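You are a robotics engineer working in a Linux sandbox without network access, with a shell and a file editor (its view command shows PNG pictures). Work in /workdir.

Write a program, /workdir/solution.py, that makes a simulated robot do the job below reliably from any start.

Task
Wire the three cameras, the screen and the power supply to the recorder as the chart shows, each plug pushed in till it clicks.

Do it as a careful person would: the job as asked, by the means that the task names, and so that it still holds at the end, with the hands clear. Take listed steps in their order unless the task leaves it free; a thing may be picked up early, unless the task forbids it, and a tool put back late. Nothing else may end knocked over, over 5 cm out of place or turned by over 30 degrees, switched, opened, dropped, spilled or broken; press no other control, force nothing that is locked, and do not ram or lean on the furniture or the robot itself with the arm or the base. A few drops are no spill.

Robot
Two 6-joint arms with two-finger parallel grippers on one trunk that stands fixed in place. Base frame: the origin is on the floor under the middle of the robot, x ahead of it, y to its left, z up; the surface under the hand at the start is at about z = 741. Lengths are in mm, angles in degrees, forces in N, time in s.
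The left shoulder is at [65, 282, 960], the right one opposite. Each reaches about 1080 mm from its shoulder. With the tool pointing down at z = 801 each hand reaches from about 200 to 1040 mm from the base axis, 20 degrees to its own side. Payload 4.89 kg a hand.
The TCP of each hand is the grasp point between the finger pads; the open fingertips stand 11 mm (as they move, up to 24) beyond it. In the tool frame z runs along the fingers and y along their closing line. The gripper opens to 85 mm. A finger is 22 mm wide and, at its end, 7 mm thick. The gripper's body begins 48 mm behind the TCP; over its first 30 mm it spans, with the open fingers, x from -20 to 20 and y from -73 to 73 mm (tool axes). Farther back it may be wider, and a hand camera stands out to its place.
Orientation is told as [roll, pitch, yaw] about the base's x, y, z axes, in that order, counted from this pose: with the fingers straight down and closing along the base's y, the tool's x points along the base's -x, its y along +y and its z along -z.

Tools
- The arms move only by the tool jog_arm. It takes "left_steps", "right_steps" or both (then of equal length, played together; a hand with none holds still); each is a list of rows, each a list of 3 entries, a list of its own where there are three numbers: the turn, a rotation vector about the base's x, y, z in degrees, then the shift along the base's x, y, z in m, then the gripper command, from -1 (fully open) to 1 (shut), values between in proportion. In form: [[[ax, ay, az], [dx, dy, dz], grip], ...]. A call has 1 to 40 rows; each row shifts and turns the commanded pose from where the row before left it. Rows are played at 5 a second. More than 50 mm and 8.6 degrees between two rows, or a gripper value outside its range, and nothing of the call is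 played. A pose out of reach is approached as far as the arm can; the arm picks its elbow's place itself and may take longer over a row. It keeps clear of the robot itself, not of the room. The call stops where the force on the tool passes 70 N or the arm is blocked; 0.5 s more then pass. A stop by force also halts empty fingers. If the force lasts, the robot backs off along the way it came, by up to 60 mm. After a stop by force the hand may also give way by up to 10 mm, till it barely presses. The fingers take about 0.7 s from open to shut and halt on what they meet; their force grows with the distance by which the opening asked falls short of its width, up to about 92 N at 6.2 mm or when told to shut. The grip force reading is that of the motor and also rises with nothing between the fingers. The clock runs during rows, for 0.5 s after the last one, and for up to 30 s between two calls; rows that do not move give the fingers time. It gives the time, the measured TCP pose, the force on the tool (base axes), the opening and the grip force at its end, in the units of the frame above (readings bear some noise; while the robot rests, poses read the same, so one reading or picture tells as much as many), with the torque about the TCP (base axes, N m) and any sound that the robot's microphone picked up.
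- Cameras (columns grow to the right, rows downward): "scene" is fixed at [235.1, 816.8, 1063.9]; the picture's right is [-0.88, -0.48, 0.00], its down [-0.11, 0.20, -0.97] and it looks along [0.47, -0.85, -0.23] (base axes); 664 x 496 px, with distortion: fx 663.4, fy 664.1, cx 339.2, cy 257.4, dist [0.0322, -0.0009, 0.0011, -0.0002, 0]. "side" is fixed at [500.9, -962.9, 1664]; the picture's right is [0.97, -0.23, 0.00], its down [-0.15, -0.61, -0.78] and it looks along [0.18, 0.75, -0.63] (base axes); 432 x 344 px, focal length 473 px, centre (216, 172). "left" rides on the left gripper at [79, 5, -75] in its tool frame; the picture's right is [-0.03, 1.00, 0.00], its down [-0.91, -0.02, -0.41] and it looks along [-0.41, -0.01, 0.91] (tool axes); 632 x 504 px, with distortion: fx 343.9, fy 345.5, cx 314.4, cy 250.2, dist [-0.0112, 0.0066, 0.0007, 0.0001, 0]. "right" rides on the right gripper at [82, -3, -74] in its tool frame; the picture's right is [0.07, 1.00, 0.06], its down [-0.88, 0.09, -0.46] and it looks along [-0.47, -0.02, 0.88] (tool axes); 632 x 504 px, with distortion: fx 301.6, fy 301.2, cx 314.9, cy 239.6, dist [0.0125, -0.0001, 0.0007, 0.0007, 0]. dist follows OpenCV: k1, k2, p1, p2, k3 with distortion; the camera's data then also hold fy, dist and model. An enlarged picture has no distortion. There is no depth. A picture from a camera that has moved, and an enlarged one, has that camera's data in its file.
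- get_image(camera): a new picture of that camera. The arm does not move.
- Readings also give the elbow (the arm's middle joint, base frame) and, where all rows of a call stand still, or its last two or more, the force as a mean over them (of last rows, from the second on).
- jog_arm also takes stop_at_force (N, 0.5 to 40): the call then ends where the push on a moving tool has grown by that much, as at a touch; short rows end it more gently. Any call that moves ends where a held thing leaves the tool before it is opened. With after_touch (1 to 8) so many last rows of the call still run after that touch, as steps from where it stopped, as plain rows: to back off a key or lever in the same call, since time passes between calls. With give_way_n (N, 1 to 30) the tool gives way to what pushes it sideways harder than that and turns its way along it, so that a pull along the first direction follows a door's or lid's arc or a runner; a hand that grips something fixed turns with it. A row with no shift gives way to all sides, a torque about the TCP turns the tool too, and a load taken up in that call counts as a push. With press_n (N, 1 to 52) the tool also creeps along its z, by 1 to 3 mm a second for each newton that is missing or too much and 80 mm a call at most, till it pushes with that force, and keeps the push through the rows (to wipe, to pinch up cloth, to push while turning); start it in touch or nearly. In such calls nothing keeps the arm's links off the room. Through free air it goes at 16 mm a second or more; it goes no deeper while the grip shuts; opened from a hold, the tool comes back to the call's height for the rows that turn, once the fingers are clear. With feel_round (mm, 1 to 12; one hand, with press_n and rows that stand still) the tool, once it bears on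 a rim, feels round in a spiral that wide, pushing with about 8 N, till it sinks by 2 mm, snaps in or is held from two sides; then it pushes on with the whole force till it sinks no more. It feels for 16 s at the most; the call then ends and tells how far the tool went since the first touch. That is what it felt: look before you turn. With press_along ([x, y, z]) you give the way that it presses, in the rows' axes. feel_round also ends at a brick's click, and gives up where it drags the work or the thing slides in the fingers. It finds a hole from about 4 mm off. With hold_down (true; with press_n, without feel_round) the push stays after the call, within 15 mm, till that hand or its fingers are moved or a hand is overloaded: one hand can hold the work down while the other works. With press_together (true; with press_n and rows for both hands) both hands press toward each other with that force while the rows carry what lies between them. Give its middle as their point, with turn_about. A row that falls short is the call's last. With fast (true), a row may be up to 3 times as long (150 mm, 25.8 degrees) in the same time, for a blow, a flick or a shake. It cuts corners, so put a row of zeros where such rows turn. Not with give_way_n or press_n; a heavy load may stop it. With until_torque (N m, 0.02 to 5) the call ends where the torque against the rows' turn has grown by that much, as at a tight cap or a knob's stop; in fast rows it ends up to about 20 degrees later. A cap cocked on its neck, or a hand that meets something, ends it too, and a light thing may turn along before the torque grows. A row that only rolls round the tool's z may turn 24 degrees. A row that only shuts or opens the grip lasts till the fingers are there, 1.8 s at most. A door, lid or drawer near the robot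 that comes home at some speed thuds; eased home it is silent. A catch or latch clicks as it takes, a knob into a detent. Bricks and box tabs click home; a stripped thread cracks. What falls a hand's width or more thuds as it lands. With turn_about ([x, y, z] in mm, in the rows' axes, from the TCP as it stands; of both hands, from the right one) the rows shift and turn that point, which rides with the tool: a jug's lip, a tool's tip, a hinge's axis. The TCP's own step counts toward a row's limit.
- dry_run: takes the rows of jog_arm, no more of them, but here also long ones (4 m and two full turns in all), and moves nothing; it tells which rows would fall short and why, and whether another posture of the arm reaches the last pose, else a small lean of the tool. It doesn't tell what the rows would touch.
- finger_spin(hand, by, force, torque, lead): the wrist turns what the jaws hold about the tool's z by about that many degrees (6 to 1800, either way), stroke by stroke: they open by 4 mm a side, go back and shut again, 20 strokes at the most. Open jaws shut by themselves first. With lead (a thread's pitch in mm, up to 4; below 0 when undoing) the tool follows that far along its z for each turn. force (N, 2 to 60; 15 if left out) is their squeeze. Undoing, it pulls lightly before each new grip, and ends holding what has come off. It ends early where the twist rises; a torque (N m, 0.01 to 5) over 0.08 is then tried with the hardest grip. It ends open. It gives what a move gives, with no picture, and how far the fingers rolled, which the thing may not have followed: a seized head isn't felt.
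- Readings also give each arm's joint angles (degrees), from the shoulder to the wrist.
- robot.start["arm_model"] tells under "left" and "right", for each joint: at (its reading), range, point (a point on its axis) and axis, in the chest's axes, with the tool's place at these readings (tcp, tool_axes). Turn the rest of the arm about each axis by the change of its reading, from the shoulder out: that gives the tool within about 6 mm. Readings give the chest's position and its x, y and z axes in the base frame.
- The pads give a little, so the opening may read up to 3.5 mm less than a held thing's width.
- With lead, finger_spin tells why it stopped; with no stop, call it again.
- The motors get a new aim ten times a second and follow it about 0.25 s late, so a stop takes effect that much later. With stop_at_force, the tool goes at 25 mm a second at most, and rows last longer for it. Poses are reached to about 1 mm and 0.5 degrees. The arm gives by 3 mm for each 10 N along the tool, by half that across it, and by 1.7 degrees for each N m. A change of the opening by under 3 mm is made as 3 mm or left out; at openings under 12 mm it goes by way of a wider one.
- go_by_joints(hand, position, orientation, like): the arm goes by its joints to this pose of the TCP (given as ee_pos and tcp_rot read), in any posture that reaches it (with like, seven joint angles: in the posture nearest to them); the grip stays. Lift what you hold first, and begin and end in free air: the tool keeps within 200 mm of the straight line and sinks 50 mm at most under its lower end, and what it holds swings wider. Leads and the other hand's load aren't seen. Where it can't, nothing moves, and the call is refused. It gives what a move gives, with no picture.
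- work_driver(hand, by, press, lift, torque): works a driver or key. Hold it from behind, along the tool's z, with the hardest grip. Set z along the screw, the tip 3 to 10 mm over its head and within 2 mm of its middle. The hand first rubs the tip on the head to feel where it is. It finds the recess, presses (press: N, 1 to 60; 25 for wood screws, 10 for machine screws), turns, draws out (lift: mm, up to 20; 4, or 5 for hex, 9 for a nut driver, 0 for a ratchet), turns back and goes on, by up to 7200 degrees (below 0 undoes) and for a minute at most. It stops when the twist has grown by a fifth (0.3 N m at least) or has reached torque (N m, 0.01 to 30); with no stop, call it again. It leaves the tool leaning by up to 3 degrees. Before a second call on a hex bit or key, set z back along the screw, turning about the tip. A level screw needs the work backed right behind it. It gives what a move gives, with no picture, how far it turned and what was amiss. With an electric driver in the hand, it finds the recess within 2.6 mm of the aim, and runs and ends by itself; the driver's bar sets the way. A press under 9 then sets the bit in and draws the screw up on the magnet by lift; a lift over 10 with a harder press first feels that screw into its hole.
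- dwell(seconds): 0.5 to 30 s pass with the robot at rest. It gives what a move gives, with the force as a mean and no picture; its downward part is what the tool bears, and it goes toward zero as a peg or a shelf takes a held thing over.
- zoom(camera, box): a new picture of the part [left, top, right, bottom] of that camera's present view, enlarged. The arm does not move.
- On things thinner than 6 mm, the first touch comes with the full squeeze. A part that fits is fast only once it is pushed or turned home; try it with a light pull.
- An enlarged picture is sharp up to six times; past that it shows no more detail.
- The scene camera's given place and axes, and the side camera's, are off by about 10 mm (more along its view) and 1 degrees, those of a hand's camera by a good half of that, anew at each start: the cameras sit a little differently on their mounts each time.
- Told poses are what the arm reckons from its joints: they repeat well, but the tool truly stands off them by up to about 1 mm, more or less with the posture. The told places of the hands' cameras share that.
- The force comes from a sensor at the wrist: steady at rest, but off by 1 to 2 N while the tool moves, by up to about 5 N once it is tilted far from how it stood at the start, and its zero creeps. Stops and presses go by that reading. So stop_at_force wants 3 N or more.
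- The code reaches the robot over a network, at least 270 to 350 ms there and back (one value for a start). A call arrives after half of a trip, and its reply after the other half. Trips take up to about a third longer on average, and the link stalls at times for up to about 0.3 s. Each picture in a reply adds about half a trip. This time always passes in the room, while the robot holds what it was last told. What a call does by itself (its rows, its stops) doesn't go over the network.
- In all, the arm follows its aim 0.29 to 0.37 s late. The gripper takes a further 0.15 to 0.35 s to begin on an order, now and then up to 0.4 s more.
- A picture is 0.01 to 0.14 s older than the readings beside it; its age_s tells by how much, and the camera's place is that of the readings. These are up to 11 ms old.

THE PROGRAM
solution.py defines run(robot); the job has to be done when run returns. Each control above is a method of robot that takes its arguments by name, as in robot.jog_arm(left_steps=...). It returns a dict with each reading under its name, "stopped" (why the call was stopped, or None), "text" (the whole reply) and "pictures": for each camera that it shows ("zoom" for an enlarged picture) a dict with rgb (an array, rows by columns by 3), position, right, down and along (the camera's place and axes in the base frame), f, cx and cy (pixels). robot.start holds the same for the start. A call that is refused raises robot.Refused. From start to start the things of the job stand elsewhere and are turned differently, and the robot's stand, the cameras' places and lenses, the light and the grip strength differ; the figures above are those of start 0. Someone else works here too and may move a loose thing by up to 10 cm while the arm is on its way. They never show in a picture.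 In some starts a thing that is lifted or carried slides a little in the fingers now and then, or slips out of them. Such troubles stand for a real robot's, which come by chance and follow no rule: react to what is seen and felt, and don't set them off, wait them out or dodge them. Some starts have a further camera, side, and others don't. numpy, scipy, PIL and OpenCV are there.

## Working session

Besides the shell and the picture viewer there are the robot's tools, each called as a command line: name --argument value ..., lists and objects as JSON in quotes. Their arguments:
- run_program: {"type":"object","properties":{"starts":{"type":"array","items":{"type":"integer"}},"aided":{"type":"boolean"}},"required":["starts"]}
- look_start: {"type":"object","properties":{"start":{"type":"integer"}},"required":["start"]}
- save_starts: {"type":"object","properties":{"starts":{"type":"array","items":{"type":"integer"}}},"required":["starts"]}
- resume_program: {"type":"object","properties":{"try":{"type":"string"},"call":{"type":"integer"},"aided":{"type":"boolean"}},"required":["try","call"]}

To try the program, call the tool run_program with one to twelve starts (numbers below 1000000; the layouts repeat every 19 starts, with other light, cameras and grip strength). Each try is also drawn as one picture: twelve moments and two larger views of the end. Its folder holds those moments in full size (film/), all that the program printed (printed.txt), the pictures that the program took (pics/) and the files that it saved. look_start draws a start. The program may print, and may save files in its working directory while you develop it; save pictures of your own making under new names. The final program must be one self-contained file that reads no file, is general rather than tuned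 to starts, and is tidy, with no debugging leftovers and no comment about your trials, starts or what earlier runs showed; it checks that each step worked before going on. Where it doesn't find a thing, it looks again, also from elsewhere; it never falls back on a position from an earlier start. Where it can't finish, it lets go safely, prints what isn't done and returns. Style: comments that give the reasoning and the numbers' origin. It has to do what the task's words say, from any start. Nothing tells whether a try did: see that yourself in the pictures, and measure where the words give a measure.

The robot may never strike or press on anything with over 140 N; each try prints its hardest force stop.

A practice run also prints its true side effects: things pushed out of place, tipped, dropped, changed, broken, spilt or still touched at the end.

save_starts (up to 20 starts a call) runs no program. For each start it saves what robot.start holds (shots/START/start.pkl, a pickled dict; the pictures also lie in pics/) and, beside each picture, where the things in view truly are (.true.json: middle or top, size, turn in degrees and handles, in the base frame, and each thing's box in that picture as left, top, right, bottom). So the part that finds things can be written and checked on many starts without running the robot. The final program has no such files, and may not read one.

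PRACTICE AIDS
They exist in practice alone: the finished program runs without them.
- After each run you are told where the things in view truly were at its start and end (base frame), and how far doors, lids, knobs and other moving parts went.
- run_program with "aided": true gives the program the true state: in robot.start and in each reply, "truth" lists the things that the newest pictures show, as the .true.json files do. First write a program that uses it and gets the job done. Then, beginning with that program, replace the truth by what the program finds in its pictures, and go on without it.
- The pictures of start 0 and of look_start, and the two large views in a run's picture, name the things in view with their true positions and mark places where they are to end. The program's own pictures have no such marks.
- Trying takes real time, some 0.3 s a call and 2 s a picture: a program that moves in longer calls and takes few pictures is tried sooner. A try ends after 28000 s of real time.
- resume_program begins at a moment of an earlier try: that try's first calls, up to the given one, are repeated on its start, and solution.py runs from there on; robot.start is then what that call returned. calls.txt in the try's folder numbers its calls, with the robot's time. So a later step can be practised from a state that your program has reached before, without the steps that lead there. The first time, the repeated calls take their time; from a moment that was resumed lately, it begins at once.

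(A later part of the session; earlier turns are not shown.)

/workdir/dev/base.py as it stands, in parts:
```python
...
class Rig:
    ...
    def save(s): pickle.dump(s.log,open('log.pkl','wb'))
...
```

run_program --starts '[15250,16353,17456,18559,19662,20765,21868]'

```text
start 15250: the program ran to its end; ended at 855 s after 473 calls; force stops 0; side effects: none; picture: runs/023_start15250/film.png
truly, at the start (base frame, mm): red lead middle [627.0, 77.0, 742.0]; red plug middle [637.0, 209.0, 745.0], turned -14.0 degrees; red plug middle [764.0, 142.0, 743.0], turned -41.0 degrees; black lead middle [623.0, 38.0, 740.0]; black plug middle [773.0, -8.0, 743.0], turned -87.0 degrees; black plug middle [676.0, -43.0, 743.0], turned -130.0 degrees; yellow lead middle [630.0, -101.0, 740.0]; yellow plug middle [773.0, -87.0, 744.0], turned -97.0 degrees; yellow plug middle [733.0, -189.0, 744.0], turned -120.0 degrees; blue lead middle [571.0, -276.0, 740.0]; blue plug middle [712.0, -272.0, 744.0], turned -120.0 degrees; blue plug middle [673.0, -358.0, 744.0], turned -122.0 degrees; green lead middle [551.0, -443.0, 740.0]; green plug middle [687.0, -488.0, 744.0], turned -106.0 degrees; green plug middle [629.0, -536.0, 744.0], turned -128.0 degrees
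truly, at the end (base frame, mm): red lead middle [713.0, 97.0, 752.0]; red plug middle [836.0, 214.0, 777.0], turned -95.0 degrees; red plug middle [814.0, -40.0, 777.0], turned -95.0 degrees; black lead middle [695.0, 9.0, 754.0]; black plug middle [824.0, 75.0, 777.0], turned -95.0 degrees; black plug middle [810.0, -87.0, 777.0], turned -95.0 degrees; yellow lead middle [676.0, -222.0, 754.0]; yellow plug middle [807.0, -142.0, 777.0], turned -94.0 degrees; yellow plug middle [791.0, -329.0, 777.0], turned -95.0 degrees; blue lead middle [666.0, -324.0, 753.0]; blue plug middle [798.0, -247.0, 777.0], turned -95.0 degrees; blue plug middle [784.0, -413.0, 777.0], turned -95.0 degrees; green lead middle [678.0, -341.0, 758.0]; green plug middle [801.0, -212.0, 777.0], turned -95.0 degrees; green plug middle [776.0, -498.0, 777.0], turned -95.0 degrees
all ten plugs are seated

start 16353: the program ran to its end; ended at 805 s after 476 calls; force stops 0; side effects: none; picture: runs/023_start16353/film.png
truly, at the start (base frame, mm): red lead middle [661.0, 269.0, 747.0]; red plug middle [798.0, 207.0, 751.0], turned -127.0 degrees; red plug middle [725.0, 197.0, 751.0], turned -114.0 degrees; black lead middle [708.0, 68.0, 747.0]; black plug middle [839.0, 134.0, 751.0], turned -69.0 degrees; black plug middle [816.0, 77.0, 751.0], turned -71.0 degrees; yellow lead middle [649.0, -80.0, 747.0]; yellow plug middle [780.0, -14.0, 752.0], turned -75.0 degrees; yellow plug middle [775.0, -141.0, 752.0], turned -107.0 degrees; blue lead middle [596.0, -267.0, 747.0]; blue plug middle [727.0, -197.0, 752.0], turned -82.0 degrees; blue plug middle [711.0, -303.0, 752.0], turned -46.0 degrees; green lead middle [517.0, -470.0, 746.0]; green plug middle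 [613.0, -384.0, 752.0], turned -52.0 degrees; green plug middle [646.0, -445.0, 752.0], turned -43.0 degrees
truly, at the end (base frame, mm): red lead middle [753.0, 135.0, 763.0]; red plug middle [878.0, 253.0, 784.0], turned -94.0 degrees; red plug middle [857.0, -1.0, 785.0], turned -95.0 degrees; black lead middle [737.0, 46.0, 761.0]; black plug middle [866.0, 114.0, 784.0], turned -95.0 degrees; black plug middle [853.0, -49.0, 784.0], turned -95.0 degrees; yellow lead middle [719.0, -183.0, 762.0]; yellow plug middle [850.0, -103.0, 784.0], turned -95.0 degrees; yellow plug middle [835.0, -290.0, 784.0], turned -95.0 degrees; blue lead middle [714.0, -263.0, 760.0]; blue plug middle [842.0, -208.0, 784.0], turned -95.0 degrees; blue plug middle [828.0, -374.0, 784.0], turned -95.0 degrees; green lead middle [722.0, -305.0, 765.0]; green plug middle [845.0, -173.0, 785.0], turned -95.0 degrees; green plug middle [821.0, -459.0, 784.0], turned -95.0 degrees
all ten plugs are seated

start 17456: the program ran to its end; ended at 972 s after 557 calls; force stops 0; side effects: none; picture: runs/023_start17456/film.png
truly, at the start (base frame, mm): red lead middle [623.0, 319.0, 743.0]; red plug middle [788.0, 324.0, 747.0], turned -97.0 degrees; red plug middle [685.0, 225.0, 747.0], turned -141.0 degrees; black lead middle [559.0, 115.0, 744.0]; black plug middle [696.0, 123.0, 747.0], turned -101.0 degrees; black plug middle [668.0, 69.0, 747.0], turned -96.0 degrees; yellow lead middle [569.0, -9.0, 745.0]; yellow plug middle [695.0, -55.0, 748.0], turned -119.0 degrees; yellow plug middle [659.0, -102.0, 748.0], turned -125.0 degrees; blue lead middle [522.0, -191.0, 743.0]; blue plug middle [641.0, -211.0, 748.0], turned -145.0 degrees; blue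 plug middle [612.0, -317.0, 748.0], turned -132.0 degrees; green lead middle [546.0, -368.0, 743.0]; green plug middle [659.0, -356.0, 748.0], turned -99.0 degrees; green plug middle [684.0, -412.0, 748.0], turned -106.0 degrees
truly, at the end (base frame, mm): red lead middle [643.0, 137.0, 757.0]; red plug middle [768.0, 255.0, 780.0], turned -95.0 degrees; red plug middle [744.0, 1.0, 780.0], turned -95.0 degrees; black lead middle [634.0, 8.0, 758.0]; black plug middle [755.0, 115.0, 780.0], turned -95.0 degrees; black plug middle [740.0, -47.0, 780.0], turned -95.0 degrees; yellow lead middle [609.0, -167.0, 757.0]; yellow plug middle [736.0, -102.0, 780.0], turned -95.0 degrees; yellow plug middle [719.0, -288.0, 780.0], turned -96.0 degrees; blue lead middle [594.0, -287.0, 756.0]; blue plug middle [727.0, -207.0, 780.0], turned -95.0 degrees; blue plug middle [711.0, -373.0, 780.0], turned -95.0 degrees; green lead middle [606.0, -308.0, 761.0]; green plug middle [730.0, -172.0, 780.0], turned -95.0 degrees; green plug middle [703.0, -457.0, 780.0], turned -96.0 degrees
all ten plugs are seated

start 18559: the program ran to its end; ended at 1061 s after 568 calls; force stops 0; side effects: none; picture: runs/023_start18559/film.png
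truly, at the start (base frame, mm): red lead middle [753.0, 353.0, 740.0]; red plug middle [848.0, 459.0, 744.0], turned -48.0 degrees; red plug middle [897.0, 324.0, 744.0], turned -86.0 degrees; black lead middle [757.0, 196.0, 740.0]; black plug middle [885.0, 197.0, 744.0], turned -111.0 degrees; black plug middle [872.0, 126.0, 744.0], turned -102.0 degrees; yellow lead middle [724.0, -12.0, 740.0]; yellow plug middle [848.0, 8.0, 745.0], turned -101.0 degrees; yellow plug middle [850.0, -86.0, 745.0], turned -103.0 degrees; blue lead middle [719.0, -173.0, 740.0]; blue plug middle [828.0, -113.0, 745.0], turned -78.0 degrees; blue plug middle [865.0, -214.0, 745.0], turned -102.0 degrees; green lead middle [727.0, -347.0, 740.0]; green plug middle [794.0, -264.0, 745.0], turned -50.0 degrees; green plug middle [849.0, -264.0, 745.0], turned -51.0 degrees
truly, at the end (base frame, mm): red lead middle [785.0, 255.0, 756.0]; red plug middle [906.0, 372.0, 777.0], turned -92.0 degrees; red plug middle [893.0, 118.0, 777.0], turned -93.0 degrees; black lead middle [772.0, 161.0, 754.0]; black plug middle [899.0, 233.0, 777.0], turned -93.0 degrees; black plug middle [891.0, 70.0, 777.0], turned -93.0 degrees; yellow lead middle [762.0, -66.0, 755.0]; yellow plug middle [890.0, 15.0, 777.0], turned -93.0 degrees; yellow plug middle [880.0, -172.0, 777.0], turned -93.0 degrees; blue lead middle [757.0, -184.0, 753.0]; blue plug middle [884.0, -91.0, 777.0], turned -91.0 degrees; blue plug middle [875.0, -257.0, 777.0], turned -93.0 degrees; green lead middle [768.0, -195.0, 756.0]; green plug middle [886.0, -55.0, 777.0], turned -93.0 degrees; green plug middle [871.0, -342.0, 777.0], turned -93.0 degrees
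all ten plugs are seated

start 19662: the program ran to its end; ended at 973 s after 554 calls; force stops 0; side effects: none; picture: runs/023_start19662/film.png
truly, at the start (base frame, mm): red lead middle [590.0, 228.0, 744.0]; red plug middle [635.0, 307.0, 746.0], turned -96.0 degrees; red plug middle [754.0, 255.0, 746.0], turned -92.0 degrees; black lead middle [544.0, 127.0, 742.0]; black plug middle [681.0, 173.0, 746.0], turned -99.0 degrees; black plug middle [661.0, 70.0, 746.0], turned -110.0 degrees; yellow lead middle [571.0, -81.0, 743.0]; yellow plug middle [664.0, -19.0, 747.0], turned -32.0 degrees; yellow plug middle [705.0, -145.0, 747.0], turned -102.0 degrees; blue lead middle [468.0, -155.0, 746.0]; blue plug middle [556.0, -154.0, 747.0], turned -129.0 degrees; blue plug middle [607.0, -152.0, 749.0], turned -122.0 degrees; green lead middle [547.0, -279.0, 743.0]; green plug middle [695.0, -335.0, 747.0], turned -126.0 degrees; green plug middle [602.0, -337.0, 747.0], turned -70.0 degrees
truly, at the end (base frame, mm): red lead middle [652.0, 220.0, 757.0]; red plug middle [777.0, 346.0, 780.0], turned -94.0 degrees; red plug middle [756.0, 92.0, 780.0], turned -94.0 degrees; black lead middle [635.0, 122.0, 756.0]; black plug middle [765.0, 206.0, 779.0], turned -94.0 degrees; black plug middle [752.0, 44.0, 780.0], turned -95.0 degrees; yellow lead middle [622.0, -78.0, 757.0]; yellow plug middle [750.0, -11.0, 780.0], turned -94.0 degrees; yellow plug middle [735.0, -197.0, 780.0], turned -95.0 degrees; blue lead middle [612.0, -204.0, 756.0]; blue plug middle [741.0, -116.0, 780.0], turned -94.0 degrees; blue plug middle [728.0, -282.0, 780.0], turned -95.0 degrees; green lead middle [621.0, -215.0, 760.0]; green plug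 middle [744.0, -81.0, 779.0], turned -94.0 degrees; green plug middle [721.0, -367.0, 780.0], turned -95.0 degrees
a carry ended early: stopped in row 4 (right hand): the force on the tool changed by as much as was asked; the commanded pose now lies on the row's line, as far along as the tool got
all ten plugs are seated

start 20765: the program ran to its end; ended at 933 s after 531 calls; force stops 0; side effects: none; picture: runs/023_start20765/film.png
truly, at the start (base frame, mm): red lead middle [586.0, 239.0, 752.0]; red plug middle [701.0, 280.0, 756.0], turned -75.0 degrees; red plug middle [715.0, 253.0, 756.0], turned -75.0 degrees; black lead middle [656.0, 142.0, 752.0]; black plug middle [793.0, 181.0, 756.0], turned -92.0 degrees; black plug middle [773.0, 84.0, 756.0], turned -105.0 degrees; yellow lead middle [629.0, -38.0, 752.0]; yellow plug middle [745.0, 2.0, 757.0], turned -89.0 degrees; yellow plug middle [771.0, -90.0, 757.0], turned -96.0 degrees; blue lead middle [622.0, -253.0, 753.0]; blue plug middle [761.0, -213.0, 757.0], turned -75.0 degrees; blue plug middle [738.0, -279.0, 757.0], turned -93.0 degrees; green lead middle [562.0, -349.0, 754.0]; green plug middle [672.0, -347.0, 757.0], turned -99.0 degrees; green plug middle [695.0, -415.0, 757.0], turned -112.0 degrees
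truly, at the end (base frame, mm): red lead middle [708.0, 234.0, 769.0]; red plug middle [830.0, 357.0, 790.0], turned -94.0 degrees; red plug middle [814.0, 102.0, 790.0], turned -94.0 degrees; black lead middle [694.0, 144.0, 766.0]; black plug middle [821.0, 217.0, 789.0], turned -94.0 degrees; black plug middle [811.0, 54.0, 789.0], turned -94.0 degrees; yellow lead middle [681.0, -83.0, 766.0]; yellow plug middle [810.0, -1.0, 789.0], turned -93.0 degrees; yellow plug middle [798.0, -187.0, 789.0], turned -94.0 degrees; blue lead middle [711.0, -140.0, 771.0]; blue plug middle [803.0, -105.0, 789.0], turned -94.0 degrees; blue plug middle [793.0, -272.0, 789.0], turned -94.0 degrees; green lead middle [694.0, -204.0, 773.0]; green plug middle [805.0, -71.0, 790.0], turned -94.0 degrees; green plug middle [787.0, -357.0, 789.0], turned -94.0 degrees
yellow lead: something is in the fingers' way
all ten plugs are seated

start 21868: the program ran to its end; ended at 1065 s after 586 calls; force stops 0; side effects: none; picture: runs/023_start21868/film.png
truly, at the start (base frame, mm): red lead middle [597.0, 419.0, 745.0]; red plug middle [716.0, 342.0, 749.0], turned -145.0 degrees; red plug middle [656.0, 323.0, 749.0], turned -118.0 degrees; black lead middle [536.0, 306.0, 745.0]; black plug middle [629.0, 286.0, 749.0], turned -130.0 degrees; black plug middle [669.0, 237.0, 749.0], turned -106.0 degrees; yellow lead middle [553.0, 111.0, 745.0]; yellow plug middle [651.0, 151.0, 750.0], turned -96.0 degrees; yellow plug middle [704.0, 111.0, 750.0], turned -80.0 degrees; blue lead middle [540.0, -86.0, 745.0]; blue plug middle [615.0, 15.0, 750.0], turned -59.0 degrees; blue plug middle [686.0, -54.0, 750.0], turned -65.0 degrees; green lead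 middle [553.0, -231.0, 745.0]; green plug middle [713.0, -175.0, 750.0], turned -83.0 degrees; green plug middle [640.0, -299.0, 750.0], turned -72.0 degrees
truly, at the end (base frame, mm): red lead middle [601.0, 321.0, 760.0]; red plug middle [710.0, 453.0, 782.0], turned -87.0 degrees; red plug middle [722.0, 198.0, 782.0], turned -87.0 degrees; black lead middle [597.0, 230.0, 758.0]; black plug middle [716.0, 313.0, 782.0], turned -87.0 degrees; black plug middle [724.0, 150.0, 782.0], turned -88.0 degrees; yellow lead middle [610.0, -4.0, 759.0]; yellow plug middle [729.0, 95.0, 782.0], turned -87.0 degrees; yellow plug middle [738.0, -92.0, 782.0], turned -88.0 degrees; blue lead middle [613.0, -94.0, 758.0]; blue plug middle [734.0, -10.0, 782.0], turned -86.0 degrees; blue plug middle [741.0, -176.0, 782.0], turned -88.0 degrees; green lead middle [629.0, -123.0, 761.0]; green plug middle [732.0, 25.0, 782.0], turned -87.0 degrees; green plug middle [746.0, -261.0, 782.0], turned -87.0 degrees
all ten plugs are seated
```

View /workdir/runs/023_start19662/film.png

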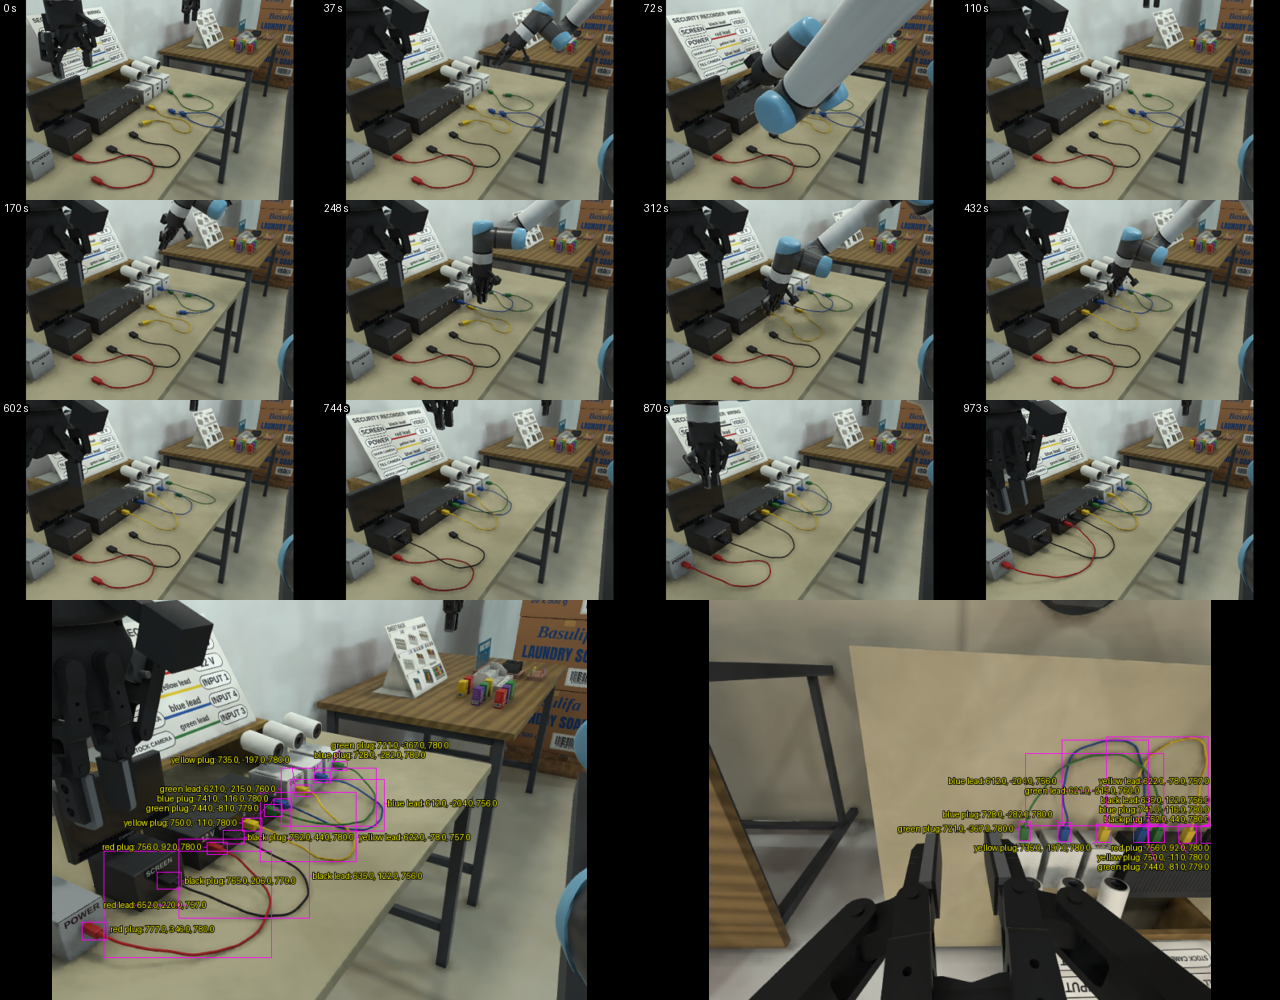

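```bash
cd /workdir && ls runs/023_start19662/pics | grep png | head -50 | tr '\n' ' '; echo; ls runs/023_start19662/pics | grep png | tail -14 | tr '\n' ' '; echo; head -5 runs/023_start19662/calls.txt | cut -c1-200; for d in runs/022_* runs/023_*; do echo "$d: $(md5sum < $d/solution.py | cut -c1-8) | $(tr '\n' '|' < $d/printed.txt | cut -c1-420)"; done
```

```text
000_left.png 000_right.png 000_scene.png 000_side.png 002_left.png 003_right.png 006_zoom.png 007_zoom.png 008_zoom.png 009_zoom.png 010_zoom.png 013_zoom.png 014_zoom.png 016_zoom.png 017_zoom.png 018_zoom.png 021_zoom.png 022_zoom.png 023_zoom.png 024_zoom.png 025_zoom.png 026_zoom.png 027_zoom.png 030_zoom.png 031_zoom.png 032_zoom.png 033_zoom.png 034_zoom.png 035_zoom.png 036_zoom.png 039_zoom.png 040_zoom.png 041_zoom.png 042_zoom.png 043_zoom.png 044_zoom.png 045_zoom.png 048_zoom.png 049_zoom.png 050_zoom.png 051_zoom.png 052_zoom.png 053_zoom.png 054_zoom.png 057_zoom.png 058_zoom.png 059_zoom.png 060_zoom.png 061_zoom.png 062_zoom.png 
544_zoom.png 548_zoom.png 555_zoom.png 557_zoom.png 579_zoom.png 582_zoom.png 585_zoom.png 588_zoom.png 591_zoom.png 594_zoom.png 598_zoom.png 601_zoom.png 605_zoom.png 608_zoom.png 
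1 1.9 s jog_arm
2 2.2 s get_image
3 3.0 s get_image
4 6.7 s jog_arm
5 7.0 s zoom
runs/022_start10838: 7e9ca863 | all ten plugs are seated|
runs/022_start11941: 7e9ca863 | all ten plugs are seated|
runs/022_start13044: 7e9ca863 | all ten plugs are seated|
runs/022_start14147: 7e9ca863 | a carry ended early: stopped in row 3 (right hand): the held thing left the tool; the commanded pose is now the measured one|all ten plugs are seated|
runs/022_start2014: 7e9ca863 | blue lead: something is in the fingers' way|a carry ended early: out of reach|blue lead: the plug did not go into 4|all ten plugs are seated|
runs/022_start3117: 7e9ca863 | green lead: something is in the fingers' way|green lead: something is in the fingers' way|all ten plugs are seated|
runs/022_start4220: 7e9ca863 | all ten plugs are seated|
runs/022_start5323: 7e9ca863 | all ten plugs are seated|
runs/022_start6426: 7e9ca863 | all ten plugs are seated|
runs/022_start7529: 7e9ca863 | black lead: the plug is not where it was seen|all ten plugs are seated|
runs/022_start8632: 7e9ca863 | all ten plugs are seated|
runs/022_start9735: 7e9ca863 | all ten plugs are seated|
runs/023_start15250: 7e9ca863 | all ten plugs are seated|
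runs/023_start16353: 7e9ca863 | all ten plugs are seated|
runs/023_start17456: 7e9ca863 | all ten plugs are seated|
runs/023_start18559: 7e9ca863 | all ten plugs are seated|
runs/023_start19662: 7e9ca863 | a carry ended early: stopped in row 4 (right hand): the force on the tool changed by as much as was asked; the commanded pose now lies on the row's line, as far along as the tool got|all ten plugs are seated|
runs/023_start20765: 7e9ca863 | yellow lead: something is in the fingers' way|all ten plugs are seated|
runs/023_start21868: 7e9ca863 | all ten plugs are seated|
```

```bash
cd /workdir && python3 - <<'E'
from PIL import Image
import numpy as np
names=[579,582,585,588,591,594,598,601,605,608]
sheet=Image.new('RGB',(1500,600))
for i,n in enumerate(names):
    im=Image.open(f'runs/023_start19662/pics/{n}_zoom.png').convert('RGB'); im.thumbnail((300,300))
    sheet.paste(im,(300*(i%5),300*(i//5)))
sheet.save('/tmp/final_check_19662.png')
ends={
15250:[(836,214),(814,-40),(824,75),(810,-87),(807,-142),(791,-329),(798,-247),(784,-413),(801,-212),(776,-498)],
16353:[(878,253),(857,-1),(866,114),(853,-49),(850,-103),(835,-290),(842,-208),(828,-374),(845,-173),(821,-459)],
17456:[(768,255),(744,1),(755,115),(740,-47),(736,-102),(719,-288),(727,-207),(711,-373),(730,-172),(703,-457)],
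18559:[(906,372),(893,118),(899,233),(891,70),(890,15),(880,-172),(884,-91),(875,-257),(886,-55),(871,-342)],
19662:[(777,346),(756,92),(765,206),(752,44),(750,-11),(735,-197),(741,-116),(728,-282),(744,-81),(721,-367)],
20765:[(830,357),(814,102),(821,217),(811,54),(810,-1),(798,-187),(803,-105),(793,-272),(805,-71),(787,-357)],
21868:[(710,453),(722,198),(716,313),(724,150),(729,95),(738,-92),(734,-10),(741,-176),(732,25),(746,-261)]}
for s,p in ends.items():
    p=np.array(p,float); c=np.polyfit(p[4:,1],p[4:,0],1)
    A=np.c_[p[:,1],np.repeat(np.eye(3),[2,2,6],axis=0)]
    sol=np.linalg.lstsq(A,p[:,0],rcond=None)[0]
    print(s,'depth residual mm',np.round(p[:,0]-A@sol,1),'kind offsets',np.round(sol[1:]-sol[3],1))
E
grep -nE "open\(|imwrite|\.save\(|truth|pickle|DEV" solution.py; md5sum solution.py
```

```text
15250 depth residual mm [ 0.  -0.  -0.   0.  -0.1  0.1 -0.   0.4 -0.  -0.3] kind offsets [-1.9 -1.9  0. ]
16353 depth residual mm [ 0.1 -0.1 -0.2  0.2 -0.4 -0.   0.2 -0.1  0.4 -0.1] kind offsets [-1.7 -2.   0. ]
17456 depth residual mm [ 0.1 -0.1 -0.1  0.1 -0.4  0.   0.4 -0.   0.1 -0.1] kind offsets [-2.  -1.7  0. ]
18559 depth residual mm [-0.2  0.2 -0.3  0.3  0.3  0.1 -0.1 -0.4  0.   0. ] kind offsets [-2.2 -1.8  0. ]
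19662 depth residual mm [ 0.2 -0.2 -0.1  0.1  0.1  0.2 -0.3  0.1 -0.2  0. ] kind offsets [-2.  -2.4  0. ]
20765 depth residual mm [-0.   0.  -0.1  0.1  0.3  0.  -0.1  0.4 -0.3 -0.3] kind offsets [-2.2 -2.3  0. ]
21868 depth residual mm [ 0.  -0.  -0.2  0.2  0.1  0.3  0.2 -0.7 -0.2  0.3] kind offsets [-2.  -2.4  0. ]
7e9ca8633a4e3f8e6a3146b63a21f973  solution.py
```

View /tmp/final_check_19662.png

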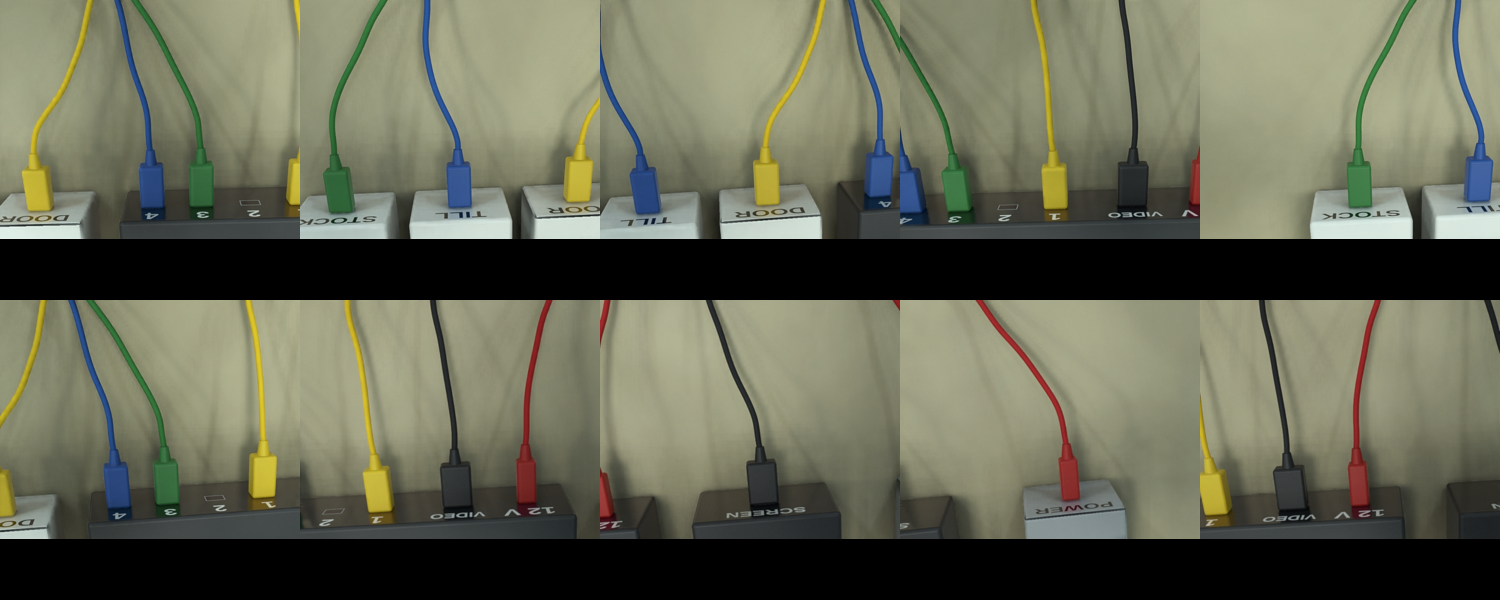

